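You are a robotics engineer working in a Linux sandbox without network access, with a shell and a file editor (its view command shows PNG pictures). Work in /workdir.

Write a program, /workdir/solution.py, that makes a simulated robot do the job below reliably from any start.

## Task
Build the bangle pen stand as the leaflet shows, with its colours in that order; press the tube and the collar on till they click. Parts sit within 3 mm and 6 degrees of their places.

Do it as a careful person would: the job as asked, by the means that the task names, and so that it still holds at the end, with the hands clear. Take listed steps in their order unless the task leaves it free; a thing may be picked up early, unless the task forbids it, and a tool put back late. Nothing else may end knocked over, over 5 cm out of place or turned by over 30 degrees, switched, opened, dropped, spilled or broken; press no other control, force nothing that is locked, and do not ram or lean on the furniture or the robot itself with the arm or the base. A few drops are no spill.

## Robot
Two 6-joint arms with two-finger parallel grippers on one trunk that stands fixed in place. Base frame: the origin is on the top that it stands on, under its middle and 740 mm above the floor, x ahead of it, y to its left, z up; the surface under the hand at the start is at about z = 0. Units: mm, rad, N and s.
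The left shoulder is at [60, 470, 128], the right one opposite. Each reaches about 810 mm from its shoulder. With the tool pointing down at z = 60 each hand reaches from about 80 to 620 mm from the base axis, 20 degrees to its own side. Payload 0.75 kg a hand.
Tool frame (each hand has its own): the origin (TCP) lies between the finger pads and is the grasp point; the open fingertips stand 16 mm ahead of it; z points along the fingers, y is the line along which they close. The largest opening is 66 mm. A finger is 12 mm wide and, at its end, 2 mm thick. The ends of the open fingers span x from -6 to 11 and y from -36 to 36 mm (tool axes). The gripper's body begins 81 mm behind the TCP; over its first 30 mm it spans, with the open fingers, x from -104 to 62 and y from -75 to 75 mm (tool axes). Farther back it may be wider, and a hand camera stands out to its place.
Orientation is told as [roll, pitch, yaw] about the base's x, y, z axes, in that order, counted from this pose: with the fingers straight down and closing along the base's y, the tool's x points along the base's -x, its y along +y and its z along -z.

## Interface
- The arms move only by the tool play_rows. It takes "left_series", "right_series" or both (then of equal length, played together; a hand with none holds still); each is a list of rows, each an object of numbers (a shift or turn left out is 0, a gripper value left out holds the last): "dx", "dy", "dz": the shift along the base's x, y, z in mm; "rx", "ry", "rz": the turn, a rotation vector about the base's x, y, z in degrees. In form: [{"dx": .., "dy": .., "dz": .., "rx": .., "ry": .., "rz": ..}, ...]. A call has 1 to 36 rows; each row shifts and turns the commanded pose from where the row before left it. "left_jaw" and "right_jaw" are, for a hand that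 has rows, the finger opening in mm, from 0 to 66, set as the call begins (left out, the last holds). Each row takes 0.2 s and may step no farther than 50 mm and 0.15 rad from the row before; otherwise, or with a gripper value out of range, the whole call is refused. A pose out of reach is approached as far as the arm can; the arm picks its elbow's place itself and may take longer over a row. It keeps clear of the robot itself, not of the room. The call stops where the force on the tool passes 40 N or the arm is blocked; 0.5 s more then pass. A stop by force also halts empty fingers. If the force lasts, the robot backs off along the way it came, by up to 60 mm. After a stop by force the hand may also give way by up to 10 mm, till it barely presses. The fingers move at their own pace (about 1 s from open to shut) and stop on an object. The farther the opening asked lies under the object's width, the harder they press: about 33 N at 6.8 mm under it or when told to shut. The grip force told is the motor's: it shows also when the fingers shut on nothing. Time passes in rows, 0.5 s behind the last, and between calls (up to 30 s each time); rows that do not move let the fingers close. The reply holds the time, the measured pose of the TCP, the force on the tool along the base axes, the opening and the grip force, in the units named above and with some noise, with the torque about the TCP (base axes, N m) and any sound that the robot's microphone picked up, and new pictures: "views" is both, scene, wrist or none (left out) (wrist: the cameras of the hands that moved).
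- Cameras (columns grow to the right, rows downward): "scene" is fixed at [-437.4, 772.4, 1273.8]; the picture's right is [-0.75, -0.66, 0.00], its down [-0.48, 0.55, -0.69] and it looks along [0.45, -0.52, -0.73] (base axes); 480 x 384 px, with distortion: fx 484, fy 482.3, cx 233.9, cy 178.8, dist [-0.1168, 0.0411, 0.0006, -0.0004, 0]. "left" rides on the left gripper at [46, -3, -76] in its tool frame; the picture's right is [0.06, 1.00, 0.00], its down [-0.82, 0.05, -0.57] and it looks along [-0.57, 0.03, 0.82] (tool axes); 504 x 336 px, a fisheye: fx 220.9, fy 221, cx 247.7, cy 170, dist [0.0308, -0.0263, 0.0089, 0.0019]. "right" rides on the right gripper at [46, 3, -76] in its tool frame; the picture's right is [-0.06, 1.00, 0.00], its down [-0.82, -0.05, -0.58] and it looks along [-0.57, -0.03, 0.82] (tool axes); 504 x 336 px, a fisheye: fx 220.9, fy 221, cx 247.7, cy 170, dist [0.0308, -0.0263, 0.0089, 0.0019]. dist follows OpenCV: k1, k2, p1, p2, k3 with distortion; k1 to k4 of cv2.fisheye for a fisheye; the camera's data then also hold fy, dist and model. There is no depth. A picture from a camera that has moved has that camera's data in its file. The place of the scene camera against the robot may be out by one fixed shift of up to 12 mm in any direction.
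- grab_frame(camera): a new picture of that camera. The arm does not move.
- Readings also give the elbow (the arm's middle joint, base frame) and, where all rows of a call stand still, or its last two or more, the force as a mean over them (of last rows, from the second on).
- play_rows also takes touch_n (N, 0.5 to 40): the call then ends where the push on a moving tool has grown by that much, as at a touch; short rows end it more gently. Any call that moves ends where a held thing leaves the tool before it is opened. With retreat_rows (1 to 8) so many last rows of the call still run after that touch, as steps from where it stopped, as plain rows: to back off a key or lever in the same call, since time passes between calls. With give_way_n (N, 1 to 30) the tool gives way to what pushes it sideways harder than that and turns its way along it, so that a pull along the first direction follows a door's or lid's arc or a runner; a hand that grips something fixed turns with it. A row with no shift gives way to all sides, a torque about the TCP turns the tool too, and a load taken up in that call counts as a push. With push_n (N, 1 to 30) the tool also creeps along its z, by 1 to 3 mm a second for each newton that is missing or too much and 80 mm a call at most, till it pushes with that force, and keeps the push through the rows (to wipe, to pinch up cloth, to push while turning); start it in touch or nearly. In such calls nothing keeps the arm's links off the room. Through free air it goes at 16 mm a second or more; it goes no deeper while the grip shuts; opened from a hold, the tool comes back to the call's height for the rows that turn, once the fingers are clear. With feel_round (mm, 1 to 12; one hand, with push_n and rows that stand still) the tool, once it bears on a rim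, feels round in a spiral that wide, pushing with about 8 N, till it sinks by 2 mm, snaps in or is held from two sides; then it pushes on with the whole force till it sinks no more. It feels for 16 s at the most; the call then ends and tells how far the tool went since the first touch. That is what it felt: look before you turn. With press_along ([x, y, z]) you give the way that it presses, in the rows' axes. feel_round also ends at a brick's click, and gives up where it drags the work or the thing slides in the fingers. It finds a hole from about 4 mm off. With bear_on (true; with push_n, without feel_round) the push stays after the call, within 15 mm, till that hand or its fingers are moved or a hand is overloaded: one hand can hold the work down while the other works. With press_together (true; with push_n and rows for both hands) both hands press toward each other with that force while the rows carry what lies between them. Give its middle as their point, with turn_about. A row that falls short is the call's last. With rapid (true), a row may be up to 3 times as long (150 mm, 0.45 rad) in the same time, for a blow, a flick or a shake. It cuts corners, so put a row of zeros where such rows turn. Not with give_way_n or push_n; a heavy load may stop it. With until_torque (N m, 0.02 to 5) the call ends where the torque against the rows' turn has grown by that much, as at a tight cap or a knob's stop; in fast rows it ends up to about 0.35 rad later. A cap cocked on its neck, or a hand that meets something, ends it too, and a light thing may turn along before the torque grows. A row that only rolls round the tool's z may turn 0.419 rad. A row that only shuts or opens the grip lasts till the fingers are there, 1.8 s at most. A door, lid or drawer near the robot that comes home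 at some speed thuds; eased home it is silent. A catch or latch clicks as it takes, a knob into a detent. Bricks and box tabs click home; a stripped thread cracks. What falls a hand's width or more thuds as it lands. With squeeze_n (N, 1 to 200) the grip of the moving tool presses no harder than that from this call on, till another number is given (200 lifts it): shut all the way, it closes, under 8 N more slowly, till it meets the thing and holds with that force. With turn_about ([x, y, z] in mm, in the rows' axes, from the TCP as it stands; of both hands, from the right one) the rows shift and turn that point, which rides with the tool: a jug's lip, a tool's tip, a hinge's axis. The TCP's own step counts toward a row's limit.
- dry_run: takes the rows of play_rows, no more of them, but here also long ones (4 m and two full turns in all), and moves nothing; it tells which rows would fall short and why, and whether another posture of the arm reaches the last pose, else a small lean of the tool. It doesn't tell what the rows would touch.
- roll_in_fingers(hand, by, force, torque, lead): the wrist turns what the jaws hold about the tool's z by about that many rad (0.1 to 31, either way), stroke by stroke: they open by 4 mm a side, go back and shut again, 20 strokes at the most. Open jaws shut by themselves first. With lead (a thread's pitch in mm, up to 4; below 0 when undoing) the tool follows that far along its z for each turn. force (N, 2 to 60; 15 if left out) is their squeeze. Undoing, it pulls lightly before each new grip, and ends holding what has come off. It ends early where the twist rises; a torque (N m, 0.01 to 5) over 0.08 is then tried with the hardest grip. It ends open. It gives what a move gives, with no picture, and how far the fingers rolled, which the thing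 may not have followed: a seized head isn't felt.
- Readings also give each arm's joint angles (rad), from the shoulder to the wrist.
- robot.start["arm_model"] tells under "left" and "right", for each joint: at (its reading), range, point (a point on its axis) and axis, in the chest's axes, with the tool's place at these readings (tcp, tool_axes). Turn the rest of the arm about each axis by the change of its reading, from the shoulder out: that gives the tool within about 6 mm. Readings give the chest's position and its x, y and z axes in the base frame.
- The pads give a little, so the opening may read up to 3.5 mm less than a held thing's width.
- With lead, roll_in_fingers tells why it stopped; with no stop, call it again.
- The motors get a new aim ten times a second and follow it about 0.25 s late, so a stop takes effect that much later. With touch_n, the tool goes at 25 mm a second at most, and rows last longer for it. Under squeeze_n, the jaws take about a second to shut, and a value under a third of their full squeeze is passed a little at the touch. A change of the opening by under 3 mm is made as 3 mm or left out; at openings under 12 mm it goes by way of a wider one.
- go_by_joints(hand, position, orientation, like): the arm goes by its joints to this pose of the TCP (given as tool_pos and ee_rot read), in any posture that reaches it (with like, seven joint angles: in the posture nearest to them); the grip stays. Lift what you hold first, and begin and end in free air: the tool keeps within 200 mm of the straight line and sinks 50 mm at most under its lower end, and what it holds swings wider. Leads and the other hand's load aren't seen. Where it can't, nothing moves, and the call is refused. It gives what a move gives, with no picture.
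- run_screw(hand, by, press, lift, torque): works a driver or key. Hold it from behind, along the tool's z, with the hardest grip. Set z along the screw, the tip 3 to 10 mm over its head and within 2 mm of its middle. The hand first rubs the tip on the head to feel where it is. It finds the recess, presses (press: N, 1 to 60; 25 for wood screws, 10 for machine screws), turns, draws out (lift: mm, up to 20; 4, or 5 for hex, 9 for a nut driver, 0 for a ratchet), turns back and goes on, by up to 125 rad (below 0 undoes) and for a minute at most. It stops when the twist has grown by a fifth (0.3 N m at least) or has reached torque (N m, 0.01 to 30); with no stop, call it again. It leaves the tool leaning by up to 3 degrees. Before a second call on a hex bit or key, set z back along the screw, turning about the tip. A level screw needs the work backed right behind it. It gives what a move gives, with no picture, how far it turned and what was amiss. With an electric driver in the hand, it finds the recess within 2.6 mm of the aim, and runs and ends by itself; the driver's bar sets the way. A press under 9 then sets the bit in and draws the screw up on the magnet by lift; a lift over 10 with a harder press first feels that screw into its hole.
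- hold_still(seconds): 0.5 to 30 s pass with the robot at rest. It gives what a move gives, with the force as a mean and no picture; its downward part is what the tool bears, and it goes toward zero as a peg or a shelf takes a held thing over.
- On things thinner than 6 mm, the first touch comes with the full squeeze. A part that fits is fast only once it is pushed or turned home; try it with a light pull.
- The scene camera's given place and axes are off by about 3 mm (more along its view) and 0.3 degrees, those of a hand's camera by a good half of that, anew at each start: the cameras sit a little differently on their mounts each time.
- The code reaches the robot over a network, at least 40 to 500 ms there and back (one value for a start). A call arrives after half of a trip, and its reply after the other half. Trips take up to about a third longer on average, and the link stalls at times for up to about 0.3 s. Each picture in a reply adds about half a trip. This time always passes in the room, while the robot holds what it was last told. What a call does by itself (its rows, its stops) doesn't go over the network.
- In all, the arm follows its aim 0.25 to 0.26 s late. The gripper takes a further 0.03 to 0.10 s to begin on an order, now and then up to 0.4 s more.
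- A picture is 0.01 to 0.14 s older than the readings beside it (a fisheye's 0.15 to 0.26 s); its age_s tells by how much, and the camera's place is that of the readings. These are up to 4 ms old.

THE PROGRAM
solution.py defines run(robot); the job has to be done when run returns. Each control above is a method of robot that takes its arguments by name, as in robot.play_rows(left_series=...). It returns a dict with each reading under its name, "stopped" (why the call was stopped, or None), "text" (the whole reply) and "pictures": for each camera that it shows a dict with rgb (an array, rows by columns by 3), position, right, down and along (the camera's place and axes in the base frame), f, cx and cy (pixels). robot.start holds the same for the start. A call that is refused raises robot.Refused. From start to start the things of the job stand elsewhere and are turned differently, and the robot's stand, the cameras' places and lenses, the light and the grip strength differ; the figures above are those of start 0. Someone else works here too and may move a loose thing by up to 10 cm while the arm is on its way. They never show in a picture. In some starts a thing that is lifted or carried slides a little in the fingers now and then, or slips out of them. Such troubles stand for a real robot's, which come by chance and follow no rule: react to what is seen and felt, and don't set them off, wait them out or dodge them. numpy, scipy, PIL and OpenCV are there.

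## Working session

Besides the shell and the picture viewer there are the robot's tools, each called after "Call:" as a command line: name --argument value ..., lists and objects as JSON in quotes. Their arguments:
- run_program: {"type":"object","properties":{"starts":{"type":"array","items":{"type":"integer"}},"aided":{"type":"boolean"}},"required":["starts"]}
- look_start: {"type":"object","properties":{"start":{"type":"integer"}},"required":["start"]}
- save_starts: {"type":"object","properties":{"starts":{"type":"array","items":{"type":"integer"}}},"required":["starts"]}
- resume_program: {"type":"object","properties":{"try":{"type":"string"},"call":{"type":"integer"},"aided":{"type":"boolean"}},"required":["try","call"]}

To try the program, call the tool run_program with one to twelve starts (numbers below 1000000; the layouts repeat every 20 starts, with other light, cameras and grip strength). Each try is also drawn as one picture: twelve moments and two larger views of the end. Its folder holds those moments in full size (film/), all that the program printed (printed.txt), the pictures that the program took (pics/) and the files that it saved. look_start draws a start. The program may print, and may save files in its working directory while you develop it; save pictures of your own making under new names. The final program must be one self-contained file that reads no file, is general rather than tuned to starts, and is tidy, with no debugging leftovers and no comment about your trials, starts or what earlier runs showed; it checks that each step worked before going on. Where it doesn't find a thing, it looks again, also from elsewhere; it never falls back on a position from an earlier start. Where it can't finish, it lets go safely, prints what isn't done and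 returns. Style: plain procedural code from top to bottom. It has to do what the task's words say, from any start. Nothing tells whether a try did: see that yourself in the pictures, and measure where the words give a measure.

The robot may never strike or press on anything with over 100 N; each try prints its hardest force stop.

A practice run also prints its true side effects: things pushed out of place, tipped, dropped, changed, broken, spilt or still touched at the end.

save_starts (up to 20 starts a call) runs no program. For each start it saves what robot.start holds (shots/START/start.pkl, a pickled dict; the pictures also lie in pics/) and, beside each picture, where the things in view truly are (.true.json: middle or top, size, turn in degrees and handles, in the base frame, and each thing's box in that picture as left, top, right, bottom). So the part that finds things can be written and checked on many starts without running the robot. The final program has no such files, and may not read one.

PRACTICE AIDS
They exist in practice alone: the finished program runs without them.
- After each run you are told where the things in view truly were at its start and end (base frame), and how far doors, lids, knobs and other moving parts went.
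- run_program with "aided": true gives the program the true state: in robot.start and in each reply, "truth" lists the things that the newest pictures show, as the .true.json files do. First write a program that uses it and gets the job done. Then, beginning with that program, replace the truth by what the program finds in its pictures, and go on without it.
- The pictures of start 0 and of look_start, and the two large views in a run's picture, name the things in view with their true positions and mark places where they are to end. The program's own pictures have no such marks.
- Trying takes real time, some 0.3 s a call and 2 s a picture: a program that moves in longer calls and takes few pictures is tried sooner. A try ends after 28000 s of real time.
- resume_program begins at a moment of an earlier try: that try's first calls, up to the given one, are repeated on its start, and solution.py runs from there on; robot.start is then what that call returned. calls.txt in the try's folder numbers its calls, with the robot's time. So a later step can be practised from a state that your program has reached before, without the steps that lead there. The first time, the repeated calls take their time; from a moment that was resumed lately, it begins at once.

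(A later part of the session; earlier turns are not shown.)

```bash
cd /workdir && cat src/p3*.py src/p4*.py
```

```text
# ---------------------------------------------------------------- finding the parts

CELL = 2.5
GRID = np.stack(np.meshgrid(np.arange(-20, 600., CELL), np.arange(-440, 441., CELL), [0.], indexing='ij'), -1)[:, :, 0]
ROUND_PARTS = ['foot'] + BANGLES + [SPARE, 'collar']
# Height of a part's middle when it lies on the board.
REST = dict(dict.fromkeys(BANGLES + [SPARE], 19.5), foot=25., collar=17.5, tube=36.5, divider=58.)


def in_view(pic, point):
    return sample(pic['free'], pixels(pic, point + 15 * np.r_[np.eye(3), -np.eye(3)][None])).mean() > .6


def plan_view(pics, name, height):
    """A part's colour on a level plane, as a mean over the pictures, and where they show that plane."""
    colour = count = 0
    for pic in pics:
        key = (height, *pic['pose'][0])
        if pic.get('plan', [None])[0] != key:
            uv = pixels(pic, GRID + Z * height).astype(np.float32)
            near = norm(GRID - pic['pose'][0]) < 1.8 * pic['pose'][0][2] + 60
            pic['plan'] = key, uv, sample(pic['free'], uv) * near
        _, uv, free = pic['plan']
        colour, count = colour + sample(colour_map(pic, name), uv) * free, count + free
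    return colour / np.maximum(count, 1), np.minimum(count, 1)


def window(size):
    """Coordinates of the cells of a square mask that reaches `size` from its middle."""
    cells = int(size / CELL)
    return np.mgrid[-cells:cells + 1, -cells:cells + 1] * CELL


def mean_under(view, mask):
    """The mean colour under a mask at each place of a plan view, and the share of the mask that is in view."""
    mask = (mask / mask.sum()).astype(np.float32)
    colour, free = (cv2.filter2D(image, -1, mask, borderType=cv2.BORDER_CONSTANT) for image in view)
    return colour / np.maximum(free, .05), free


def contrast(view, mask, *surroundings):
    """How much more colour a plan view shows under a mask than under each of some others."""
    colour, free = mean_under(view, mask)
    others = [mean_under(view, around) for around in surroundings]
    return np.min([(colour - other) * share for other, share in others], 0) * (free > .55)


def peaks(w, score, count, least):
    """The best cells of a score over the grid, at least 2 cm apart and in front of the leaflet."""
    score, cells = score * (GRID[..., 0] < (w.parts['foot'][0][0] + 235 if 'foot' in w.parts else np.inf)), []
    while len(cells) < count and score.max() > least:
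        i, k = np.unravel_index(score.argmax(), score.shape)
        cells.append((i, k))
        score[max(i - 8, 0):i + 9, max(k - 8, 0):k + 9] = 0
        least = max(least, .5 * score.max())
    return cells


def rated_fit(pics, name, guess, slack, reaches):
    """Fits a guess to the nearest pictures that show it. The match counts only as far as the rest agrees."""
    if len(pics) > 1:
        pics = sorted((pic for pic in pics if in_view(pic, guess[0])), key=lambda pic: norm(pic['pose'][0] - guess[0]))[:4]
    fit = fit_part(pics, name, guess, slack, reaches)
    fit.match *= fit.view > (.3 if name == 'divider' else .45)
    if name == 'tube' and fit.match:
        fit.match *= .5 + .5 * np.median([tube_likeness(pic, fit.pose) for pic in pics])
    return fit


def best_fit(pics, name, guesses, slack, least=.45, tries=0, good=.8):
    """The best fit from some guesses, or None. Till one is good, it makes so many tries from poses around them."""
    best = max((rated_fit(pics, name, guess, slack, (7, 4, 2)) for guess in guesses), key=lambda fit: fit.match, default=None)
    random = np.random.default_rng(0)
    for k in range(tries):
        if not best or best.match > good:
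            break
        (position, axes), scale = ((guesses[k // 3 % len(guesses)], 1), (best.pose, .5), (best.pose, .15))[k % 3]
        step = random.normal(size=6) * slack * scale
        top = .7 * SIZES[name][1] * axes[:, 2]
        fit = rated_fit(pics, name, (position + step[:3] + top - rot(step[3:]) @ top, rot(step[3:]) @ axes), slack, (14, 8, 4, 2))
        if fit.match > best.match + .03:
            best = fit
    return best if best and best.match > least else None


def round_places(w, pics, name, count, height=18):
    """Where the pictures show a ring or a disc of a part's colour at some height."""
    radii = {'foot': (0, 25, 44, 57), 'collar': (13, 20, 28, 36), 'tube': (0, 0, 22, 31)}
    hole, inner, outer, beyond = radii.get(name, (17, 24, 31, 38))
    radius = np.hypot(*window(beyond + 8))
    view = plan_view(pics, name, height)
    if (view[0] > .3).sum() < 30:
        return []
    score = contrast(view, (radius > inner) & (radius < outer), (radius < hole) * 4. + (radius > beyond) * (radius < beyond + 8))
    return [GRID[cell] + Z * height for cell in peaks(w, score, count, .12)]


def find_round(w, pics, name):
    """A bangle, the collar or the foot, lying flat or tilted where no other round part is."""
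    taken = [pose[0] for other, pose in w.parts.items() if other != name and other in ('foot', 'yellow', 'collar')]
    places = [place for place in round_places(w, pics, name, 5)
              if name not in ('yellow', 'collar') or all(norm(place - other) > 30 for other in taken)]
    fit = best_fit(pics, name, [(place, np.eye(3)) for place in places[:3]], [10, 10, 10, .1, .1, .01], .3)
    return fit and refit_round(pics, name, fit.pose[0])


def refit_round(pics, name, place):
    """The best fit near a place. A part is taken to lie flat unless a tilt fits clearly better."""
    flat = best_fit(pics, name, [(place, np.eye(3))], [6, 6, 6, .005, .005, .005])
    if name == 'foot' or (flat and flat.match > .85):
        return flat
    guesses = [(place, rot(.28 * axis)) for axis in (X, -X, Y, -Y, 0 * Z)]
    tilted = best_fit(pics, name, guesses, [6, 6, 6, .2, .2, .01])
    if tilted and (not flat or (tilted.match > flat.match + .04 and angle(tilted.pose[1][:, 2], Z) > .07)):
        return tilted
    return flat


def lying(heading):
    """Axes of a part that lies with its top toward a heading."""
    return rot(Z * heading) @ rot(Y * np.pi / 2)


def find_tube(w, pics):
    """The tube, lying (a brown band at the end of a pale barrel) or standing (a brown disc high up)."""
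    view = plan_view(pics, 'tube', 58)
    x, y = window(72)
    headings, scores = np.radians(np.arange(0, 360, 12)), []
    for heading in headings:
        along, across = x * np.cos(heading) + y * np.sin(heading), abs(y * np.cos(heading) - x * np.sin(heading))
        barrel = [(along > low) & (along < high) & (across < 15) for low, high in ((-18, -7), (-68, -18))]
        scores.append(contrast(view, (abs(along) < 4) & (across < 13), *barrel))
    scores, guesses = np.array(scores), []
    for cell in peaks(w, scores.max(0), 8, .2):
        axes = lying(headings[scores[:, cell[0], cell[1]].argmax()])
        guesses.append((GRID[cell] + Z * REST['tube'] - 37.5 * axes[:, 2], axes))
    fit = best_fit(pics, 'tube', guesses, [10, 10, 2, .03, .03, .2], .2)
    fits = [fit and refit_tube(w, pics, fit.pose)]
    fits += [refit_tube(w, pics, (place - 42 * Z, np.eye(3))) for place in round_places(w, pics, 'tube', 2, 98)]
    return max((fit for fit in fits if fit and fit.match > .68), key=lambda fit: fit.match, default=None)


def refit_tube(w, pics, pose):
    """The best fit near a pose, trying a lying tube's band at either end. It rests flat unless it clearly doesn't."""
    position, axes = pose
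    if axes[2, 2] > .7:
        return best_fit(pics, 'tube', [pose], [6, 6, 8, .05, .05, .01], .65, 12)
    axes = lying(np.arctan2(axes[1, 2], axes[0, 2]))
    position = np.r_[position[:2], ground(w, position) + LYING['tube']]
    guesses = [(position + axes @ [0, aside, back], rot(Z * turn) @ axes)
               for aside in (0, -6, 6) for back, turn in ((0, 0), (-8, np.pi))]
    flat = best_fit(pics, 'tube', guesses, [6, 6, .7, .01, .01, .15], .55, 36, .75)
    if flat and flat.match > .78:
        return flat
    loose = best_fit(pics, 'tube', [pose] + guesses[:2], [6, 6, 6, .15, .15, .15], .6, 36)
    return loose if loose and (not flat or loose.match > flat.match + .08) else flat


def find_divider(w, pics):
    """The standing divider: its colour at several heights over one place."""
    disc = np.hypot(*window(6)) < 6
    score = np.mean([mean_under(plan_view(pics, 'divider', height), disc)[0] for height in (20, 55, 95)], 0)
    guesses = [(GRID[cell] + Z * REST['divider'], rot(Z * yaw))
               for cell in peaks(w, score, 2, .5) for yaw in np.radians([0, 22, 45, 67])]
    return best_fit(pics, 'divider', guesses, [10, 10, 2, .02, .02, .3])


def seek(w, pics, name):
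    """Seeks a part anywhere in some pictures."""
    return find_tube(w, pics) if name == 'tube' else find_divider(w, pics) if name == 'divider' else find_round(w, pics, name)


def find(w, pics, name):
    fit = seek(w, pics, name)
    if fit:
        note_part(w, name, fit.pose)
    return fit


def note_part(w, name, pose):
    """Notes a part's pose. A round part that has been moved becomes a new landmark."""
    w.parts[name] = pose
    if name in ROUND_PARTS and (name not in w.mark_of or norm(w.marks[w.mark_of[name]].place - pose[0]) > 6):
        w.mark_of[name] = len(w.marks)
        w.marks.append(SimpleNamespace(name=name, place=pose[0]))


# ---------------------------------------------------------------- calibration

ERROR_SIZES = np.array([.017, .009, .007, .05, .035, .05, 1.5, 1.5, 1.5, 7, 4, 2, .003, .003, .003])


def calibrate_camera(w, side):
    """Finds how far the camera sits off its stated place, from the edges of the open fingers."""
    pics = [pic for pic in w.pics if pic['side'] == side]
    pic, shift = pics[-1], np.zeros(3)
    rgb = np.percentile([p['rgb'] for p in pics], 70, 0).astype(np.float32)
    dark = darkness(rgb)
    points = np.linspace(FINGER_EDGES[:, 0], FINGER_EDGES[:, 1], 20, axis=1)[:, 3:-2].reshape(-1, 3) + Y * pic['opening'] / 2
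    tangents = np.repeat(unit(FINGER_EDGES[:, 1] - FINGER_EDGES[:, 0]), 15, 0)
    outward = np.repeat([X, -Y, -Y], 15, 0)
    points, tangents, outward = (np.vstack([v, v * [1, -1, 1]]) @ pic['mount'][1] for v in (points, tangents, outward))
    for reach in (12, 6, 3, 2):
        local = points - (pic['mount'][0] + shift) @ pic['mount'][1]
        uv, normals = edge_pixels(pic['lens'], local, tangents, outward)
        offset, score, _ = seek_edges(rgb, np.ones_like(dark), dark, uv, normals, reach, 0)
        slope = np.array([((project(pic['lens'], local - row / 100) - uv) * normals).sum(1) * 100 for row in pic['mount'][1]]).T
        change = np.zeros(3)
        for _ in range(5):
            weighted = slope.T * 4 * score / (1 + (4 * (slope @ change - offset) / reach) ** 2)
            change = np.linalg.solve(weighted @ slope + np.eye(3) / 4, weighted @ offset - shift / 4)
        shift = shift + change
    w.arms[side].camera_shift = shift


def on_board(w, position, margin):
    return (abs(position[:2] - w.parts['foot'][0][:2] - [40, 0]) < np.array([140, 280]) - margin).all()


def calibrate(w, rounds):
    """Adjusts both arms' errors and the landmarks' places until all sightings agree.

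    A landmark is a round part at one place. `rounds` are the scales at which sightings count as wrong.
    """
    sides = list(w.arms)
    for scale in rounds:
        size = 30 + 3 * len(w.marks)
        weights = np.r_[np.tile(1 / ERROR_SIZES ** 2, 2), np.full(size - 30, 1e-6)]
        pull = np.r_[-weights[:30] * np.concatenate([w.arms[side].errors for side in sides]), np.zeros(size - 30)]
        for k, mark in enumerate(w.marks):
            miss = REST[mark.name] - mark.place[2]
            if mark.name == 'foot' or on_board(w, mark.place, 5):
                weights[32 + 3 * k] = 16 / (1 + (miss / (.6 * scale)) ** 2) ** (1 if mark.name == 'foot' else 2)
                pull[32 + 3 * k] = weights[32 + 3 * k] * miss
        normal = np.diag(weights)
        for pic in w.pics:
            eye, axes = pic['pose'] = camera_pose(w, pic)
            arm = w.arms[pic['side']]
            tool, points, directions = chain(pic['side'], pic['q'] + arm.errors[:6])
            for k, seen in pic['sightings']:
                place = w.marks[k].place
                local, ray, distance = (place - eye) @ axes, unit(seen), norm(seen)
                slope = axes.T @ np.c_[-np.cross(directions, place - points).T, -tool[1], -np.eye(3)]
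                slope = np.c_[slope, np.cross(local, np.eye(3)).T, axes.T]
                along = np.outer(ray, ray)
                whiten = along / (.5 + distance ** 2 / 15000) + (np.eye(3) - along) / (.3 + .001 * distance)
                miss, slope = whiten @ (seen - local), whiten @ slope
                trust = 1 / (1 + miss @ miss / (3 * scale) ** 2) ** 2
                columns = np.r_[15 * sides.index(pic['side']) + np.arange(15), 30 + 3 * k + np.arange(3)]
                normal[np.ix_(columns, columns)] += trust * slope.T @ slope
                pull[columns] += trust * slope.T @ miss
        change = np.linalg.solve(normal, pull)
        for i, side in enumerate(sides):
            w.arms[side].errors += change[15 * i:15 * i + 15]
        for k, mark in enumerate(w.marks):
            mark.place = mark.place + change[30 + 3 * k:33 + 3 * k]
    for pic in w.pics:
        pic['pose'] = camera_pose(w, pic)
    for name, k in w.mark_of.items():
        w.parts[name] = w.marks[k].place, w.parts[name][1]


def add_sightings(w, pic):
    """Measures the landmarks that a picture shows at their places, and gives their names."""
    pic['sightings'] = []
    for name, k in w.mark_of.items():
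        pose = w.parts[name]
        distance = norm(pose[0] - pic['pose'][0])
        if distance < 450 and in_view(pic, pose[0]):
            fit = fit_part([pic], name, pose, [4, 4, 4, .005, .005, .005], (6, 3, 2))
            if fit.view > .55 and fit.match > .55 and norm(fit.pose[0] - pose[0]) < 4 + distance / 40:
                pic['sightings'].append((k, compose(inverse(pic['pose']), fit.pose)[0]))
    return [w.marks[k].name for k, _ in pic['sightings']]


def first_calibration(w):
    """Calibrates from pictures whose places are still centimetres off, each taken by itself."""
    for name in ('foot', 'red', 'green', 'blue', 'pink', SPARE):
        fits = [(pic, best_fit([pic], name, [(place, np.eye(3)) for place in round_places(w, [pic], name, 2)],
                               [25, 25, 25, .1, .1, .01], .55)) for pic in w.pics]
        fits = [(pic, fit.pose) for pic, fit in fits if fit and abs(fit.pose[0][2]) < 70]
        if fits:
            places = np.array([pose[0] for _, pose in fits])
            near = norm(places[:, None] - places) < 50
            note_part(w, name, (np.median(places[near[near.sum(1).argmax()]], 0), np.eye(3)))
            for pic, pose in fits:
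                pic['sightings'].append((w.mark_of[name], compose(inverse(pic['pose']), pose)[0]))
    if 'foot' not in w.parts:
        raise Trouble('the foot is not to be seen')
    calibrate(w, [30, 30, 15, 8, 4, 2])
    w.marks, w.mark_of, w.parts = [], {}, {}
    for name in ROUND_PARTS:
        find(w, w.pics, name)
    for _ in range(2):
        for pic in w.pics:
            add_sightings(w, pic)
        calibrate(w, [3, 1.5, 1, 1])


# ---------------------------------------------------------------- motion

STIFFNESS = np.array([150, 360, 190, 50, 50, 10]) * 1000.  # N mm per rad


def lag(q, heading):
    """How far the joints come to rest from their command: friction holds them back, and two of them sag."""
    reach = (rot(Y * q[1]) @ UPPER_ARM)[0] + FOREARM * np.sin(q[1] + q[2])
    friction = np.array([2, .034 * reach, 9, 2, 2.5, 2])
    return (np.array([0, .034 * reach + 1, 14, 0, 0, 0]) - heading * friction) / 1000


def new_arm(side, start):
    """An arm's state: its commanded pose, and its errors (joint zeros, tool shift, base shift, camera turn)."""
    q = joints_for(side, read_pose(start, side))
    return SimpleNamespace(q=q, command=forward(side, q - lag(q, 0)), offset=np.zeros(6), heading=np.zeros(6),
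                           errors=np.zeros(15), camera_shift=np.zeros(3), opening=start[side + '_width'])


def true_pose(w, side, q=None):
    """Where the tool really is at these joint readings."""
    errors = w.arms[side].errors
    position, axes = forward(side, (w.arms[side].q if q is None else q) + errors[:6])
    return position + axes @ errors[6:9] + errors[9:12], axes


def true_joints(w, side, pose):
    """The joint readings at which the tool really is at this pose, or None."""
    errors = w.arms[side].errors
    q = joints_for(side, (pose[0] - pose[1] @ errors[6:9] - errors[9:12], pose[1]))
    return None if q is None else q - errors[:6]


def camera_pose(w, pic):
    arm = w.arms[pic['side']]
    mount = pic['mount'][0] + arm.camera_shift, pic['mount'][1] @ rot(arm.errors[12:])
    return compose(true_pose(w, pic['side'], pic['q']), mount)


def take_reply(w, reply):
    w.reply = reply
    w.clicked |= any(line.startswith('heard') and ('snap' in line or 'click' in line) for line in reply['text'].splitlines())
    for side, arm in w.arms.items():
        q = joints_for(side, read_pose(reply, side))
        if q is not None:
            arm.heading = np.where(abs(q - arm.q) > .0025, np.sign(q - arm.q), arm.heading)
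            arm.q = q
        arm.opening = reply[side + '_width']


def play(w, side, path, rest=0, jaw=None, step=35, **options):
    """Plays commanded poses as rows, with `rest` still rows at the end. Tells why it stopped, if it did."""
    arm, rows = w.arms[side], []
    for position, axes in path:
        shift, turn = position - arm.command[0], rotvec(axes @ arm.command[1].T)
        count = int(max(norm(shift) / step, norm(turn) / .14)) + 1
        values = np.r_[shift, np.degrees(turn)] / count
        rows += [dict(zip(('dx', 'dy', 'dz', 'rx', 'ry', 'rz'), values.tolist()))] * count
        arm.command = position, axes
    rows += [{}] * rest
    views = options.pop('views', 'none')
    if jaw is not None:
        options[side + '_jaw'] = float(jaw)
    for first in range(0, len(rows), 36):
        options.update({side + '_series': rows[first:first + 36], 'views': views if first + 36 >= len(rows) else 'none'})
        take_reply(w, w.robot.play_rows(**options))
        if w.reply['stopped'] or 'out of reach' in w.reply['text']:
            arm.command = read_pose(w.reply, side)
            break
    return w.reply['stopped']


def joint_path(start, end, size=.07):
    return np.linspace(start, end, int(abs(end - start).max() / size) + 2)[1:]


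def follow(w, side, path, **options):
    """Takes the joint readings along a path, leading each joint by its friction and sag."""
    arm = w.arms[side]
    commands, last, heading = [], arm.q, arm.heading
    for q in path:
        heading = np.where(abs(q - last) > .001, np.sign(q - last), heading)
        commands.append(q - lag(q, heading) - arm.offset)
        last = q
    before = arm.q
    stopped = play(w, side, [forward(side, q) for q in commands], **options)
    if stopped:
        raise Trouble(f'the {side} arm was stopped: {stopped}')
    arm.offset += .4 * np.clip(arm.q - path[-1], -.015, .015) * (abs(arm.q - before) > .01)


def straight(w, side, pose, **options):
    """Moves the tool in a straight line to a true pose."""
    position, axes = true_pose(w, side)
    turn = rotvec(pose[1] @ axes.T)
    shares = np.linspace(0, 1, int(max(norm(pose[0] - position) / 12, norm(turn) / .08)) + 2)[1:]
    path = [true_joints(w, side, (position + t * (pose[0] - position), rot(t * turn) @ axes)) for t in shares]
    if any(q is None for q in path):
        raise Trouble('a place is out of reach')
    follow(w, side, path, **options)


def nudge(w, side, pose, point):
    """A short move, counted from the last command, that takes a point of the tool to where `pose` would put it."""
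    arm, axes = w.arms[side], true_pose(w, side)[1]
    q, command = true_joints(w, side, (pose[0] + (pose[1] - axes) @ point, axes)), joints_for(side, arm.command)
    if q is None or command is None:
        raise Trouble('a place is out of reach')
    heading = np.where(abs(q - arm.q) > .0007, np.sign(q - arm.q), arm.heading)
    lead = (lag(q, arm.heading) - lag(q, heading)) * [.7, .7, .7, 0, .5, 0]
    stopped = play(w, side, [forward(side, command + q - arm.q + lead)], step=2.5)
    arm.heading = heading
    return stopped


def miss(w, side, pose, point):
    """How far a point of the tool is from where `pose` would put it."""
    position, axes = true_pose(w, side)
    return position - pose[0] + (axes - pose[1]) @ point


def backed(pose, way, distance):
    return pose[0] - distance * way, pose[1]


def glide(w, side, pose, point=16 * Z, way=-Z, size=5):
    """Closes in on a pose along a way, in short moves that correct the drift. Gives how far short of it the tool stays."""
    stalled, corrections = 0, 0
    off = miss(w, side, pose, point)
    while stalled < 9 and corrections < 3 and (off @ way < -1.5 or norm(np.cross(off, way)) > 1.3):
        left = -off @ way
        step = size if left > size + 1.5 else max(left, 0)
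        stopped = nudge(w, side, backed(pose, way, left - step), point)
        off = miss(w, side, pose, point)
        advance = left + off @ way
        stalled = 9 if stopped else 0 if advance > .6 * step else stalled + step - advance
        corrections += step < 1.5
    return -off @ way


def set_jaw(w, side, opening, **options):
    """Opens or shuts the fingers with the arm at rest, and gives the opening that they come to."""
    play(w, side, [], rest=2 + int(abs(w.arms[side].opening - opening) / 14), jaw=opening, **options)
    return w.arms[side].opening


def look(w, side):
    play(w, side, [], rest=1, views='wrist')
    w.pics.append(read_picture(w, side, w.reply))
    return w.pics[-1]


def raised(pose, height):
    return pose[0] + Z * height, pose[1]


def press(w, side, pose, force, point=(0, 0, 16), **options):
    """Aims at a true pose, and beyond it by just the joints' give under a downward force at a point of the tool."""
    arm, q = w.arms[side], true_joints(w, side, pose)
    if q is None:
        raise Trouble('a place is out of reach')
    (position, axes), points, directions = chain(side, q + arm.errors[:6])
    torque = np.cross(directions, position + axes @ point - points) @ (-force * Z)
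    command = q + torque / STIFFNESS - lag(q, np.sign(torque) * (abs(torque) > 300)) - arm.offset
    return play(w, side, [forward(side, command)], step=4, rest=1, **options)
```

```bash
cd /workdir && cat src/p5*.py src/p6*.py
```

```text
# ---------------------------------------------------------------- room for the arms

# Radius and half height.
SIZES = dict(dict.fromkeys(BANGLES + [SPARE], (29.5, 7.5)), foot=(53, 13), collar=(29.5, 5.5), tube=(24.5, 42),
             divider=(21.5, 46))
LYING = dict(dict.fromkeys(BANGLES + ['collar'], 29.5), tube=24.5, divider=15.5)  # height of the axis of a part on its side
LEAFLET_LEAN = np.radians(27)


def hand_points(opening):
    """Points on the outside of the fingers, the gripper's body, its camera and the wrist (tool frame)."""
    points = [(x, sign * (opening / 2 + y), 16 - back) for back in (0, 6, 13, 22, 35, 52, 74) for sign in (1, -1)
              for x in (-6 - .35 * back, 0, min(8 + .27 * back, 25)) for y in (.1 * back, 2.2 + .42 * back)]
    points += itertools.product((-45, -12, 22), (-75, -45, -15, 15, 45, 75), (-81, -111))
    points += itertools.product((-104, -75), (-22, 0, 22), (-81, -111))
    points += itertools.product((32, 62), (-24, 0, 24), (-68, -90, -115))
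    points += [(50 * np.cos(a), 50 * np.sin(a), z) for a in np.arange(8) * np.pi / 4 for z in (-150, -190, -230)]
    return np.array(points, float)


FINGER_POINTS = 84
WIDE, NARROW = 66, 16
HAND_POINTS = {opening: hand_points(opening) for opening in (WIDE, NARROW)}


def body_points(pose, opening=WIDE):
    return HAND_POINTS[opening] @ pose[1].T + pose[0]


def part_points(name, pose):
    radius, half = SIZES[name]
    return np.vstack([circle(radius, height, 8)[0] for height in (-half, 0, half)]) @ pose[1].T + pose[0]


def gap_to(points, name, pose):
    local = (points - pose[0]) @ pose[1]
    out, up = np.hypot(local[:, 0], local[:, 1]) - SIZES[name][0], abs(local[:, 2]) - SIZES[name][1]
    return (np.hypot(np.maximum(out, 0), np.maximum(up, 0)) + np.minimum(np.maximum(out, up), 0)).min()


def ground(w, points):
    """Height of the board or the table under some points."""
    return BOARD_TOP * (abs(points[..., :2] - w.parts['foot'][0][:2] - [40, 0]) < [143, 283]).all(-1)


def clearance(w, points, but=()):
    """The least gap from some points to the parts, the robot's mast and the leaflet, which leans behind the board."""
    x, y, z = points.T
    behind = w.parts['foot'][0][0] + 195 - x
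    mast = np.hypot(x + .4 * np.maximum(z - 80, 0), y) - np.interp(z, (80, 130), (54, 32))
    gaps = [(behind * np.cos(LEAFLET_LEAN) + z * np.sin(LEAFLET_LEAN)).min(), mast.min()]
    return min(gaps + [gap_to(points, name, pose) for name, pose in w.parts.items() if name not in but])


def strain(side, q):
    """How awkward a posture is: 0 is easy, and infinite where a joint, the wrist's lock or the elbow's room forbids it."""
    if q is None:
        return np.inf
    margins = np.r_[q - JOINT_LOW, JOINT_HIGH - q, q[2] - .3, q[4] - .2]
    elbow_out = 470 - (300 * np.sin(q[1]) + 59.5 * np.cos(q[1]) - 59.5) * np.sin(q[0])
    if margins.min() < .07 or elbow_out > (550 if side == 'right' else 620):
        return np.inf
    return 60 * (np.maximum(.45 - margins, 0) ** 2).sum() + .5 * abs(q[5]) + abs(q[3])


def strain_at(w, side, *poses):
    return max(strain(side, true_joints(w, side, pose)) for pose in poses)


def other(side):
    return 'left' if side == 'right' else 'right'


def path_is_clear(w, side, path):
    """Whether the hand, with what it holds, keeps off everything along a joint path."""
    held = w.held.get(side)
    for q in path[1::2]:
        pose = true_pose(w, side, q)
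        points = body_points(pose)
        if held:
            points = np.vstack([points, part_points(held.name, compose(pose, held.pose))])
        if clearance(w, points) < 14 or points[:, 2].min() < 35 or strain(side, q) == np.inf:
            return False
    return True


def travel(w, side, pose, **options):
    """Goes to a true pose: straight up, across by the joints at a height where the way is clear, and straight down."""
    start, end = true_pose(w, side), true_joints(w, side, pose)
    if end is None:
        raise Trouble('a place is out of reach')
    near = norm(pose[0] - start[0]) < 60 and norm(rotvec(pose[1] @ start[1].T)) < .6
    for height in (0, 140, 170, 200, 250)[not near:]:
        ends = [[true_joints(w, side, raised(p, up)) for up in np.linspace(0, max(height - p[0][2], 0), 5)] for p in (start, pose)]
        rise, sink = ([q for q in column[1:] if strain(side, q) < np.inf] for column in ends)
        corners = [w.arms[side].q] + rise + ([home_joints(side)] if height > 200 else []) + sink[::-1] + [end]
        path = np.vstack([joint_path(a, b) for a, b in zip(corners, corners[1:]) if abs(a - b).max() > 1e-6] or [end])
        if path_is_clear(w, side, path[:-1]):
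            break
    follow(w, side, path, **options)


def home_joints(side):
    return joints_for(side, (np.array([300, 360 * SIDES[side], 230.]), aim(-.4 * SIDES[side])))


def park(w, side):
    if abs(w.arms[side].q - home_joints(side)).max() > .1:
        travel(w, side, true_pose(w, side, home_joints(side)))


# ---------------------------------------------------------------- choice of grips

def end_grip(name, lean, depth=None):
    """The tool's pose in a part's frame, over its top: across a round part, or on the faces of one vane of the divider."""
    axes = aim(0, lean)
    aside = 13.5 - 8 * lean if name == 'divider' else 0
    return Z * (depth or GRIP_DEPTH[name]) - X * aside - 15 * axes[:, 2], axes


def turns_of(name):
    """The turns about its axis at which a part may be held, and may end."""
    return np.radians(np.arange(0, 360, 90 if name == 'divider' else 10))


def spun(pose, turn):
    """A pose turned about its own z."""
    return pose[0], pose[1] @ rot(Z * turn)


def over_foot(w, height, turn=0.):
    return np.r_[w.parts['foot'][0][:2], height], rot(Z * turn)


def plan_placing(w, side, name, grip):
    """The cost of putting a part in its place with this grip, and the part's best turn about the stand's axis."""
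    options = []
    for turn in turns_of(name):
        low, high = (compose(over_foot(w, height, turn), grip) for height in (SEAT[name], ABOVE[name]))
        cost = strain_at(w, side, low, high)
        if cost < np.inf:
            points = body_points(low)
            gap = min(clearance(w, points, w.built + [name]), clearance(w, points[FINGER_POINTS:], [name]) + 8)
            options.append((cost + 3 * max(15 - gap, 0) + 100 * (gap < 3), turn))
    return min(options, default=(np.inf, 0.))


def grasp_cost(w, side, name, pose):
    """The cost of taking a part with the tool at `pose`, coming from above."""
    cost = strain_at(w, side, pose, raised(pose, HOVER))
    if cost == np.inf:
        return cost
    points = body_points(pose, NARROW if name == 'divider' else WIDE)
    gap = min(clearance(w, points + Z * up, [name]) for up in (0, HOVER / 2, HOVER))
    low = (points[:, 2] - ground(w, points))
    return cost + 2 * max(14 - gap, 0) + 100 * (gap < 2) + 100 * (low.min() < .5 or low[36:].min() < 8)


def plan_top_grasp(w, name):
    """The arm, the grip and the turn about the part's axis for taking an upright part and putting it in its place."""
    options = []
    for side, lean in itertools.product(SIDES, np.radians([0, 7, 14, 21, 28] + ([] if name == 'divider' else [-7, -14, -21]))):
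        grip = end_grip(name, lean)
        placing = plan_placing(w, side, name, grip)[0]
        if placing < np.inf:
            options += [(placing + 25 * abs(lean) + grasp_cost(w, side, name, compose(spun(w.parts[name], turn), grip)), side,
                         compose(spun(ORIGIN, turn), grip)) for turn in turns_of(name)]
    return cheapest(options, name)


def cheapest(options, name):
    best = min(options, key=lambda option: option[0], default=[np.inf])
    if best[0] >= 100:
        raise Trouble(f'there is no room to take the {name}')
    return best[1:]


def plan_side_grasp(w, name):
    """The arm and the grip for taking a lying part across its lower half, so that the other hand can take its top."""
    position, axes = w.parts[name]
    heading = np.arctan2(axes[1, 2], axes[0, 2])
    options = []
    for side in SIDES:
        placing = min(plan_placing(w, other(side), name, end_grip(name, lean))[0] + 25 * lean
                      for lean in np.radians([0, 7, 14, 21]))
        for along, lean, roll, cant in itertools.product((-14, -24, -6), np.radians([0, 15, 30, -15]), (0, np.pi),
                                                         np.radians([0, 15, -15, 30, -30])):
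            tool = rot(axes[:, 2] * cant) @ aim(heading, lean, roll)
            pose = position + along * axes[:, 2] - 7 * tool[:, 2], tool
            cost = placing + grasp_cost(w, side, name, pose) + abs(along + 14) / 4 + 5 * abs(lean) + 10 * abs(cant) + 5 * (lean < 0)
            options.append((cost, side, compose(inverse(w.parts[name]), pose)))
    return cheapest(options, name)


def plan_handover(w, giver):
    """Where the held part is offered top first, and the other hand's grip on it."""
    held, taker = w.held[giver], other(giver)
    name, turns = held.name, np.radians(np.arange(0, 360, 15))
    lean = min(np.radians([0, 7, 14, 21]), key=lambda a: plan_placing(w, taker, name, end_grip(name, a))[0] + 25 * a)
    grips = [compose(spun(ORIGIN, turn), end_grip(name, lean)) for turn in turns_of(name)]
    pair_gaps = [norm(body_points(grip)[:, None] - body_points(inverse(held.pose))).min() for grip in grips]
    options = []
    for x, z, heading, rise in itertools.product((220, 280, 340), (130, 170), np.radians([60, 90, 120]), np.radians([15, 35, 55])):
        part = np.array([x, 0., z]), rot(Z * heading * SIDES[taker]) @ rot(Y * (np.pi / 2 - rise))
        giving, turn = min((strain_at(w, giver, compose(spun(part, turn), inverse(held.pose))), turn) for turn in turns)
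        if giving == np.inf:
            continue
        part = spun(part, turn)
        backed = part[0] + HOVER * part[1][:, 2], part[1]
        taking, k = min((strain_at(w, taker, compose(part, grip), compose(backed, grip)) + 2 * max(22 - pair_gaps[k], 0), k)
                        for k, grip in enumerate(grips))
        points = np.vstack([body_points(compose(part, inverse(held.pose))), body_points(compose(part, grips[k])),
                            body_points(compose(backed, grips[k])), part_points(name, part)])
        gap = min(clearance(w, points), points[:, 2].min() - BOARD_TOP)
        options.append((giving + taking + z / 40 + 2 * max(30 - gap, 0) + 100 * (gap < 12), part, grips[k]))
    return cheapest(options, name)


def plan_setting_down(w, side):
    """A free place on the board for the held part."""
    held = w.held[side]
    options = []
    for dx, dy, turn in itertools.product(range(-60, 141, 40), range(-240, 241, 40), np.radians(np.arange(0, 360, 30))):
        axes = rot(Z * turn) @ held.resting
        height = BOARD_TOP + (SIZES[held.name][1] if abs(axes[2, 2]) > .7 else LYING[held.name])
        part = over_foot(w, height)[0] + [dx, dy, 0], axes
        gap = clearance(w, np.vstack([part[0], part_points(held.name, part)]))
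        if gap > 15:
            options.append((grasp_cost(w, side, held.name, compose(part, inverse(held.pose))) + max(60 - gap, 0) / 3, part))
    return cheapest(options, held.name)[0]


# ---------------------------------------------------------------- looking around

# Places of the left tool (the right one mirrors them): x, y, z, then heading, lean and roll in degrees.
SURVEY = [(320, 250, 220, 10, 20, 20), (330, 290, 190, -50, 0, -30), (210, 300, 220, 25, -22, 0), (170, 230, 200, -35, -12, 0),
          (200, 60, 200, -85, -10, 0), (330, 40, 200, -35, 15, 0), (300, 150, 190, -130, -15, 0)]


def survey_pose(side, view):
    x, y, z, heading, lean, roll = view
    s = SIDES[side]
    return np.array([x, s * y, z]), aim(*np.radians([s * heading, lean, s * roll]))


def survey(w):
    """Looks over the board with both hands, calibrates them and finds the parts."""
    replies = [(side, w.reply) for side in SIDES]
    follow(w, 'right', joint_path(w.arms['right'].q, home_joints('right')))
    for side in SIDES:
        for view in SURVEY:
            follow(w, side, joint_path(w.arms[side].q, joints_for(side, survey_pose(side, view))), rest=2, views='wrist')
            replies.append((side, w.reply))
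        follow(w, side, joint_path(w.arms[side].q, home_joints(side)))
    w.pics = [read_picture(w, side, reply) for side, reply in replies]
    for side in SIDES:
        calibrate_camera(w, side)
    w.pics = [read_picture(w, side, reply) for side, reply in replies]
    first_calibration(w)
    for name in ('tube', 'divider'):
        find(w, w.pics, name)


def held_part(w, side):
    """Name and pose of the part in a hand."""
    held = w.held[side]
    return held.name, compose(true_pose(w, side), held.pose)


def refit(w, pic, name):
    """Fits a loose part near its noted place."""
    position, axes = w.parts[name]
    if name in ROUND_PARTS:
        return refit_round([pic], name, position)
    if name == 'tube':
        return refit_tube(w, [pic], w.parts[name])
    return best_fit([pic], name, [w.parts[name]], [6, 6, 2, .02, .02, .15])


def observe(w, side):
    """Takes a picture, refines the calibration with it, and notes loose parts that have been moved into its view."""
    pic = look(w, side)
    scene = hidden(pic, [held_part(w, hand) for hand in w.held] + [(name, w.parts[name]) for name in w.built[1:]])
    confirmed = add_sightings(w, scene)
    pic['sightings'] = scene['sightings']
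    calibrate(w, [2, 1, 1])
    scene['pose'] = pic['pose']
    for name in set(ROUND_PARTS + ['divider']) - set(confirmed + w.built + [held.name for held in w.held.values()]):
        if name == 'divider' and name in w.parts and refit(w, scene, name):
            continue
        fit = seek(w, [scene], name)
        if fit and fit.match > .7 and fit.view > .7 and norm(fit.pose[0] - pic['pose'][0]) < 330:
            note_part(w, name, fit.pose)
    return pic, scene


def look_at(w, point, distance=150):
    """Takes a picture of a point from above it, with the hand that gets there more easily; None if neither does."""
    options = []
    for side, lean, back in itertools.product(SIDES, np.radians([0, 15, 30, 45]), (0, 50)):
        toward = unit((point - shoulder(side)) * [1, 1, 0])
        axes = aim(np.arctan2(toward[1], toward[0]), lean)
        pose = point - back * toward - distance * axes[:, 2], axes
        gap = clearance(w, body_points(pose))
        options.append((strain_at(w, side, pose) + 10 * lean + back / 10 + max(40 - gap, 0) + 100 * (gap < 15), side, pose))
    cost, side, pose = min(options, key=lambda option: option[0])
    if cost < 100:
        park(w, other(side))
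        travel(w, side, pose, rest=2, jaw=WIDE)
        return observe(w, side)[1]


def search(w, name, near):
    """Looks for a part over the board and around it, beginning near to where it was."""
    places = [over_foot(w, 30)[0] + [x, y, 0] for x in (-190, -80, 30, 140) for y in (-360, -240, -120, 0, 120, 240, 360)]
    for place in [np.r_[near[:2], 30]] + sorted(places, key=lambda place: norm(place - near)):
        scene = look_at(w, place, 170)
        if scene and find(w, [scene], name):
            return
    raise Trouble(f'the {name} is not to be seen')


def measure_held(w, side):
    """Takes a picture and measures how the part sits in the hand; raises Trouble if it is gone."""
    held = w.held[side]
    pic, scene = observe(w, side)
    view = dict(pic, pose=compose(inverse(true_pose(w, side)), pic['pose']))
    slack = [4, .7, 4, .03, .15, .03] if held.name == 'divider' else [4, 1, 4, .06, .15, .1]
    gripped = held.name == 'divider' or w.arms[side].opening > 40
    best = gripped and best_fit([view], held.name, [held.pose], slack, .45, 120, .8 if held.name in ('tube', 'divider') else .6)
    if not best or norm(best.pose[0] - held.pose[0]) > 25:
        raise Trouble(f'the {held.name} is not in the hand')
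    held.pose = best.pose
    return scene


def stand_axis(w, scene):
    """Where a picture shows the middle of the foot, which has some play between its pegs."""
    place = w.parts['foot'][0]
    foot = fit_part([scene], 'foot', w.parts['foot'], [3, 3, .7, .005, .005, .005], (6, 3, 2))
    if foot.view > .4 and foot.match > .55:
        place = foot.pose[0]
    return place[:2]
```

```bash
cd /workdir && cat src/p7*.py src/p8*.py dev/dbg.py
```

```text
# ---------------------------------------------------------------- handling the parts

def forget(w, name):
    """Drops a part from the known ones, keeping only where to look for it first."""
    w.mark_of.pop(name, None)
    if name in w.parts:
        w.last_seen[name] = w.parts.pop(name)[0]


def close_on(w, side, name, pose, resting=np.eye(3)):
    """Shuts the fingers on a part that is at `pose`; `resting` is how it may be set down with this grip."""
    opening = set_jaw(w, side, 0, squeeze_n=SQUEEZE[name])
    if name != 'divider' and abs(opening + 1 - 2 * SIZES[name][0]) > 4:
        raise Trouble(f'the fingers have missed the {name}')
    position, axes = compose(inverse(true_pose(w, side)), pose)
    w.held[side] = SimpleNamespace(name=name, pose=(position * [1, 0, 1], axes), resting=resting)


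def let_go(w, side, way, distance, opening=WIDE):
    """Opens the fingers and draws the hand back against the way it came."""
    set_jaw(w, side, opening)
    w.held.pop(side, None)
    straight(w, side, backed(true_pose(w, side), way, distance))


def reach_for(w, side, name, grip):
    """Brings the open hand round a loose part, looking twice on the way. Gives the part's pose, or None if it has moved."""
    planned = pose = w.parts[name]
    way = -pose[1][:, 2] if pose[1][2, 2] > .7 else -Z
    park(w, other(side))
    travel(w, side, backed(compose(pose, grip), way, HOVER), rest=2, jaw=WIDE)
    for distance in (22, None):
        scene = observe(w, side)[1]
        fit = refit(w, scene, name)
        if not fit:
            forget(w, name)
            find(w, [scene], name)
            return None
        pose = raised(fit.pose, max(ground(w, fit.pose[0]) + SIZES[name][1] - fit.pose[0][2], 0) * (name in ROUND_PARTS))
        if norm(pose[0] - planned[0]) > 8 or norm(rotvec(pose[1] @ planned[1].T)) > .2:
            note_part(w, name, pose)
            return None
        if distance:
            straight(w, side, backed(compose(pose, grip), way, distance), rest=2)
    if name == 'divider':
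        set_jaw(w, side, NARROW)
    if glide(w, side, compose(pose, grip), way=way, size=6) > 4:
        raise Trouble(f'something stops the fingers above the {name}')
    return pose


def hand_over(w, giver):
    """Offers the held part top first, and takes it with the other hand."""
    taker, name = other(giver), w.held[giver].name
    part, grip = plan_handover(w, giver)
    travel(w, giver, compose(part, inverse(w.held[giver].pose)), rest=2)
    measure_held(w, giver)
    part = held_part(w, giver)[1]
    way = -part[1][:, 2]
    travel(w, taker, backed(compose(part, grip), way, HOVER), rest=2, jaw=WIDE)
    for distance in (30, None):
        fit = best_fit([observe(w, taker)[0]], name, [part], [3, 3, 3, .02, .02, .02], .6, 45)
        if fit and norm(fit.pose[0] - part[0]) < 10 and angle(fit.pose[1][:, 2], -way) < .1:
            part, way = fit.pose, -fit.pose[1][:, 2]
        if distance:
            straight(w, taker, backed(compose(part, grip), way, distance), rest=2)
    glide(w, taker, compose(part, grip), way=way, size=8)
    close_on(w, taker, name, part)
    let_go(w, giver, true_pose(w, giver)[1][:, 2], 55)
    measure_held(w, taker)
    park(w, giver)
    return taker


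def pick_up(w, name):
    """Takes a loose part, and gives the arm that then holds it by its top."""
    for _ in range(6):
        if name not in w.parts:
            search(w, name, w.last_seen.get(name, w.parts['foot'][0]))
        upright = w.parts[name][1][2, 2] > .7
        side, grip = plan_top_grasp(w, name) if upright else plan_side_grasp(w, name)
        pose = reach_for(w, side, name, grip)
        if pose:
            close_on(w, side, name, pose, np.eye(3) if upright else pose[1])
            forget(w, name)
            straight(w, side, raised(true_pose(w, side), HOVER), rest=2)
            measure_held(w, side)
            return side if upright else hand_over(w, side)
    raise Trouble(f'the {name} is not where it was seen')


def put_on(w, side, name):
    """Lowers the held part into its place on the stand, and lets go."""
    held = w.held[side]
    cost, turn = plan_placing(w, side, name, inverse(held.pose))
    if cost >= 100:
        raise Trouble(f'the {name} is held awkwardly')
    centre = w.parts['foot'][0][:2]

    def tool_for(height):
        return compose((np.r_[centre, height], rot(Z * turn)), inverse(held.pose))

    def lower_to(height, size):
        return glide(w, side, tool_for(height), held.pose[0] - SIZES[name][1] * held.pose[1][:, 2], size=size)

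    travel(w, side, tool_for(ABOVE[name]), rest=2)
    for attempt in range(6):
        centre = stand_axis(w, measure_held(w, side))
        lower_to(ENTRY[name] + 10, 6)
        centre = stand_axis(w, measure_held(w, side))
        lower_to(max(ENTRY[name] - 10, SEAT[name]), 4)
        measure_held(w, side)
        position, axes = held_part(w, side)[1]
        if w.clicked or (position[2] < ENTRY[name] - 3.5 and axes[2, 2] > .98):
            break
        straight(w, side, raised(true_pose(w, side), ENTRY[name] + 18 - position[2]), rest=2)
    else:
        raise Trouble(f'the {name} does not go on')
    lower_to(SEAT[name] + 8, 12)
    lower_to(SEAT[name] - .5, 5)
    let_go(w, side, -Z, ABOVE[name] - SEAT[name], NARROW if name == 'divider' else WIDE)


def press_home(w, name):
    """Presses the tube or the collar with the fingertips, harder and harder, till it clicks."""
    depth, opening = {'tube': (28, 22), 'collar': (5.5, 46)}[name]
    options = [(plan_placing(w, side, name, end_grip(name, lean, depth)), side, lean)
               for side in SIDES for lean in np.radians([0, 7, 14])]
    (_, turn), side, lean = min(options, key=lambda option: option[0][0] + 25 * option[2])
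    grip = end_grip(name, lean, depth)
    park(w, other(side))
    travel(w, side, compose(over_foot(w, ABOVE[name], turn), grip), rest=2, jaw=WIDE)
    pose = compose((np.r_[stand_axis(w, observe(w, side)[1]), SEAT[name]], rot(Z * turn)), grip)
    set_jaw(w, side, opening, squeeze_n=200)
    glide(w, side, raised(pose, -2))
    for force in (8, 16, 24, 32):
        height = miss(w, side, pose, 16 * Z)[2]
        if w.clicked or height < -8 or press(w, side, raised(pose, height), force):
            break
    if name == 'tube':
        set_jaw(w, side, 6)
    straight(w, side, raised(pose, 45))


def set_down(w, side):
    """Puts the held part on a free place of the board."""
    held = w.held[side]
    part = plan_setting_down(w, side)
    pose = compose(part, inverse(held.pose))
    travel(w, side, raised(pose, 25), rest=2)
    glide(w, side, pose)
    let_go(w, side, -Z, HOVER, NARROW if held.name == 'divider' else WIDE)
    note_part(w, held.name, part)


def free_hands(w):
    """After a mishap: sets down what a hand still holds, opens the fingers and lifts them clear."""
    for side in sorted(SIDES, key=lambda side: side in w.held):
        try:
            if side in w.held:
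                measure_held(w, side)
                straight(w, side, raised(true_pose(w, side), max(200 - true_pose(w, side)[0][2], 0)))
                set_down(w, side)
        except Trouble:
            name, pose = held_part(w, side)
            w.last_seen[name] = pose[0]
            del w.held[side]
        if w.arms[side].opening < WIDE - 3 or true_pose(w, side)[0][2] < 150:
            set_jaw(w, side, WIDE)
            straight(w, side, raised(true_pose(w, side), max(160 - true_pose(w, side)[0][2], 0)))


# ---------------------------------------------------------------- the job

def view_stand(w, side):
    """A picture of the stand from aslant."""
    toward = unit((w.parts['foot'][0] - shoulder(side)) * [1, 1, 0])
    pose = over_foot(w, 160)[0] - 70 * toward, aim(np.arctan2(toward[1], toward[0]), .1)
    park(w, other(side))
    travel(w, side, pose, rest=2, jaw=WIDE)
    return observe(w, side)


def is_in_place(w, side, name):
    """Looks whether a part sits in its place on the stand."""
    pic, scene = view_stand(w, side)
    seat = np.r_[stand_axis(w, scene), SEAT[name]], np.eye(3)
    if name in BANGLES:
        return seen_at(pic, colour_map(pic, name), facing(pic, seat, 29, (-4, 0, 4), .2)).mean() > .5
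    fit = fit_part([pic], name, seat, [2, 2, 5, .05, .05, .1], (6, 3, 2))
    return fit.match > .45 and norm(fit.pose[0] - seat[0]) < 4.5 and norm(rotvec(fit.pose[1])) < .1


def add_part(w, name):
    """Gets a part into its place, and begins afresh when that goes wrong."""
    w.clicked = False
    for _ in range(6):
        side = 'left' if w.parts['foot'][0][1] > 0 else 'right'
        try:
            side = pick_up(w, name)
            put_on(w, side, name)
        except Trouble as trouble:
            print(f'{name}: {trouble}')
            forget(w, name)
            free_hands(w)
        if is_in_place(w, side, name):
            forget(w, name)
            w.parts[name] = over_foot(w, SEAT[name])
            w.built.append(name)
            break
    else:
        raise Trouble(f'the {name} is not in its place')
    for _ in range(3):
        if name in ('tube', 'collar') and not w.clicked:
            press_home(w, name)
    if name in ('tube', 'collar') and not w.clicked:
        raise Trouble(f'the {name} has not clicked')


def run(robot):
    w = SimpleNamespace(robot=robot, reply=robot.start, arms={side: new_arm(side, robot.start) for side in SIDES},
                        pics=[], marks=[], mark_of={}, parts={}, last_seen={}, held={}, built=['foot'], clicked=False)
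    todo = ['tube'] + BANGLES + ['divider', 'collar']
    try:
        survey(w)
        while todo:
            add_part(w, todo[0])
            todo.pop(0)
    except (Trouble, robot.Refused) as trouble:
        print(f'Stopped: {trouble}. Not done: {", ".join(todo)}.')
        free_hands(w)
    for side in SIDES:
        park(w, side)


# ======== dev only
import pickle,time,os,traceback
np.set_printoptions(precision=1,suppress=True,linewidth=200)
import builtins
def print(*a,**k):
    with open('log.txt','a') as f: builtins.print(*a,**k,file=f)
    s=' '.join(map(str,a))
    if not s.startswith((' ','==','{')) or s.startswith(('   MOVED','  SEARCH f')): builtins.print(s[:110])
class Spy:
    def __init__(s,robot,n=0): s.r=robot;s.n=n;s.start=robot.start;s.Refused=robot.Refused;s.log=[];s.truth={}
    def __getattr__(s,k):
        def f(**kw):
            r=getattr(s.r,k)(**kw);s.n+=1
            s.log.append((s.n,k,kw,{a:b for a,b in r.items() if a!='pictures'}))
            for t in r.get('truth') or []: s.truth[t['name']]=t
            extra=[l for l in r['text'].split('\n') if not l.startswith(('left_','right_','clock','chest','left joints','right joints','truth','stops so far'))]
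            if r['stopped'] or extra: print(f'   !![{s.n}]',' / '.join(extra)[:300])
            return r
        return f
def slim(p): return {k:(v.astype(np.uint8) if k=='rgb' else v) for k,v in p.items() if k not in('maps','plan','saturation','hue','free')}
def checkpoint(w,tag):
    d={k:v for k,v in vars(w).items() if k not in('robot','reply')}
    d['pics']=[{k:v for k,v in slim(p).items() if k!='rgb'} for p in w.pics];d['n']=w.robot.n
    pickle.dump(d,open(f'ck_{tag}.pkl','wb'));print('== checkpoint',tag,'call',w.robot.n,'t',w.reply['clock'])
def restore(robot,path):
    d=pickle.load(open(path,'rb'));w=SimpleNamespace(**d);w.robot=Spy(robot,d['n']);w.reply=robot.start
    for a in w.arms.values():
        if not hasattr(a,'offset'): a.offset=np.zeros(6)
    return w
def dump(w):
    pickle.dump(dict(log=w.robot.log,pics=[slim(p) for p in w.pics if 'rgb' in p],arms=w.arms,parts=w.parts,notes=NOTES),open('log.pkl','wb'))
NOTES=[]
def draw(pic,items,scale=2):
    im=cv2.resize(np.ascontiguousarray(pic['rgb'][:,:,::-1].astype(np.uint8)),None,fx=scale,fy=scale,interpolation=cv2.INTER_CUBIC)
    for name,pose in items:
        sh=SHAPES[name] if isinstance(name,str) else name
        P=outline(sh,compose(inverse(pose),pic['pose'])[0])[0]
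        for u in pixels(pic,P@pose[1].T+pose[0]): cv2.circle(im,tuple(np.round(((u+.5)*scale-.5)*16).astype(int)),12,(0,255,0),-1,cv2.LINE_AA,4)
    return im[::-1,::-1].copy()
def show(w,tag,pic,*items): cv2.imwrite(f'v{w.robot.n:03d}_{tag}.jpg',draw(pic,items))
def fmt(pose): return f'{pose[0]} {np.degrees(rotvec(pose[1]))}'
def tilt(pose): return f'{pose[0]} ax{pose[1][:,2]*57.3}'
def status(w,side,tag=''):
    r=w.reply;print(f'   {tag} [{w.robot.n}] tcp',true_pose(w,side)[0],'lag',(read_pose(r,side)[0]-w.arms[side].command[0]),'F',r[side+'_wrist_force'],'w',r[side+'_width'],r[side+'_grip_force'])
def truth(w,name):
    for k,t in w.robot.truth.items():
        if name in k and 'thin' not in k: return t['centre'],t['tilt'],t['yaw'],t['foot_top_z']
def wrap(fn,before=None,after=None):
    f=globals()[fn]
    def g(*a,**k):
        if before: before(*a,**k)
        try: r=f(*a,**k)
        except Trouble as e:
            if not getattr(e,'told',0): print('   XX',fn,e);e.told=1
            raise
        if after: after(r,*a,**k)
        return r
    globals()[fn]=g
LAST={}
def _fit(r,pics,name,*a,**k):
    if name not in LAST or r.match>LAST[name].match: LAST[name]=r
wrap('fit_part',after=_fit)
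wrap('hand_over',lambda w,s:print('  handover',s))
def _held(r,w,side):
    n,P=held_part(w,side);f=LAST.get(n);foot=np.r_[w.parts['foot'][0][:2],0]
    print(f'  [{w.robot.n}] held',side[0],n,tilt(w.held[side].pose),'m%.2f v%.2f'%(f.match,f.view),'| rel',tilt((P[0]-foot,P[1])),'w',w.arms[side].opening,truth(w,n) or '')
    NOTES.append(('held',w.robot.n,len(w.pics)-1,n,w.held[side].pose,P,truth(w,n),truth(w,'foot')))
    show(w,'held_'+n,w.pics[-1],(n,P),('foot',w.parts['foot']))
wrap('measure_held',lambda w,s:LAST.clear(),_held)
def _refit(r,w,pic,name):
    if TARGET[0]==name:
        print(f'  [{w.robot.n}] refit',name,r and (tilt(r.pose),r.pose[0]-w.parts[name][0],round(float(r.match),2),round(float(r.view),2)),truth(w,name) or '')
        show(w,'see_'+name,pic,(name,r.pose if r else w.parts[name]))
wrap('refit',after=_refit)
TARGET=[None]
def _pick(w,name): TARGET[0]=name;checkpoint(w,name)
wrap('add_part',_pick)
wrap('put_on',lambda w,s,n:checkpoint(w,'put_'+n))
wrap('press_home',lambda w,n:checkpoint(w,'press_'+n))
wrap('reach_for',lambda w,s,n,g:print('  reach',s,n,'lean %.0f'%np.degrees(angle(g[1][:,2],-Z))))
wrap('close_on',None,lambda r,w,s,n,*p:status(w,s,'closed'))
wrap('glide',None,lambda r,w,s,p,point=16*Z,**k:print(f'   [{w.robot.n}] glide {r:.1f}',miss(w,s,p,point)))
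wrap('press',None,lambda r,w,s,p,F,**k:status(w,s,f'press {F}'))
wrap('stand_axis',None,lambda r,w,s:print('   axis',r-w.parts['foot'][0][:2]))
def _note(w,name,pose):
    if name in w.parts and len(w.pics)>16 and norm(w.parts[name][0]-pose[0])>4: print('   MOVED',name,w.parts[name][0],pose[0],truth(w,name) or '')
wrap('note_part',_note)
wrap('search',lambda w,n,p:print('  SEARCH',n,p),lambda r,w,n,p:print('  SEARCH found',w.robot.n,tilt(w.parts[n]),truth(w,n) or ''))
def _inplace(r,w,side,name):
    f=LAST.get(name);foot=np.r_[w.parts['foot'][0][:2],0];pic=w.pics[-1]
    if name in BANGLES:
        out=[]
        for dz in (-15,-7,0,7,15):
            wall = np.vstack([circle(29, height)[0] for height in (-4, 0, 4)]);seat=foot+Z*(SEAT[name]+dz)
            near = wall[wall @ unit((pic['pose'][0] - seat) * [1, 1, 0]) > 12]
            out.append(round(float(sample(colour_map(pic, name), pixels(pic, near + seat)[None]).mean()),2))
        print(f'  [{w.robot.n}] inplace',name,r,out,truth(w,name) or '',truth(w,'foot') or '');show(w,'check_'+name,pic,(name,over_foot(w,SEAT[name])))
    else:
        print(f'  [{w.robot.n}] inplace',name,r,fmt((f.pose[0]-foot,f.pose[1])),'m%.2f v%.2f'%(f.match,f.view),truth(w,name) or '',truth(w,'foot') or '');show(w,'check_'+name,pic,(name,f.pose))
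    if not r: print('NOT IN PLACE',name,w.robot.n)
wrap('is_in_place',None,_inplace)
wrap('stand_axis',lambda w,s:[LAST.pop(k) for k in list(LAST) if k not in [h.name for h in w.held.values()]])
W=[]
wrap('survey',lambda w:(W.append(w),setattr(w,'robot',Spy(w.robot))),lambda r,w:print({n:p[0] for n,p in w.parts.items()}))
_run=run
def run(robot):
    try: _run(robot)
    finally: dump(W[0]);print('END calls',W[0].robot.n,'t',W[0].reply['clock'],'built',len(W[0].built))
```

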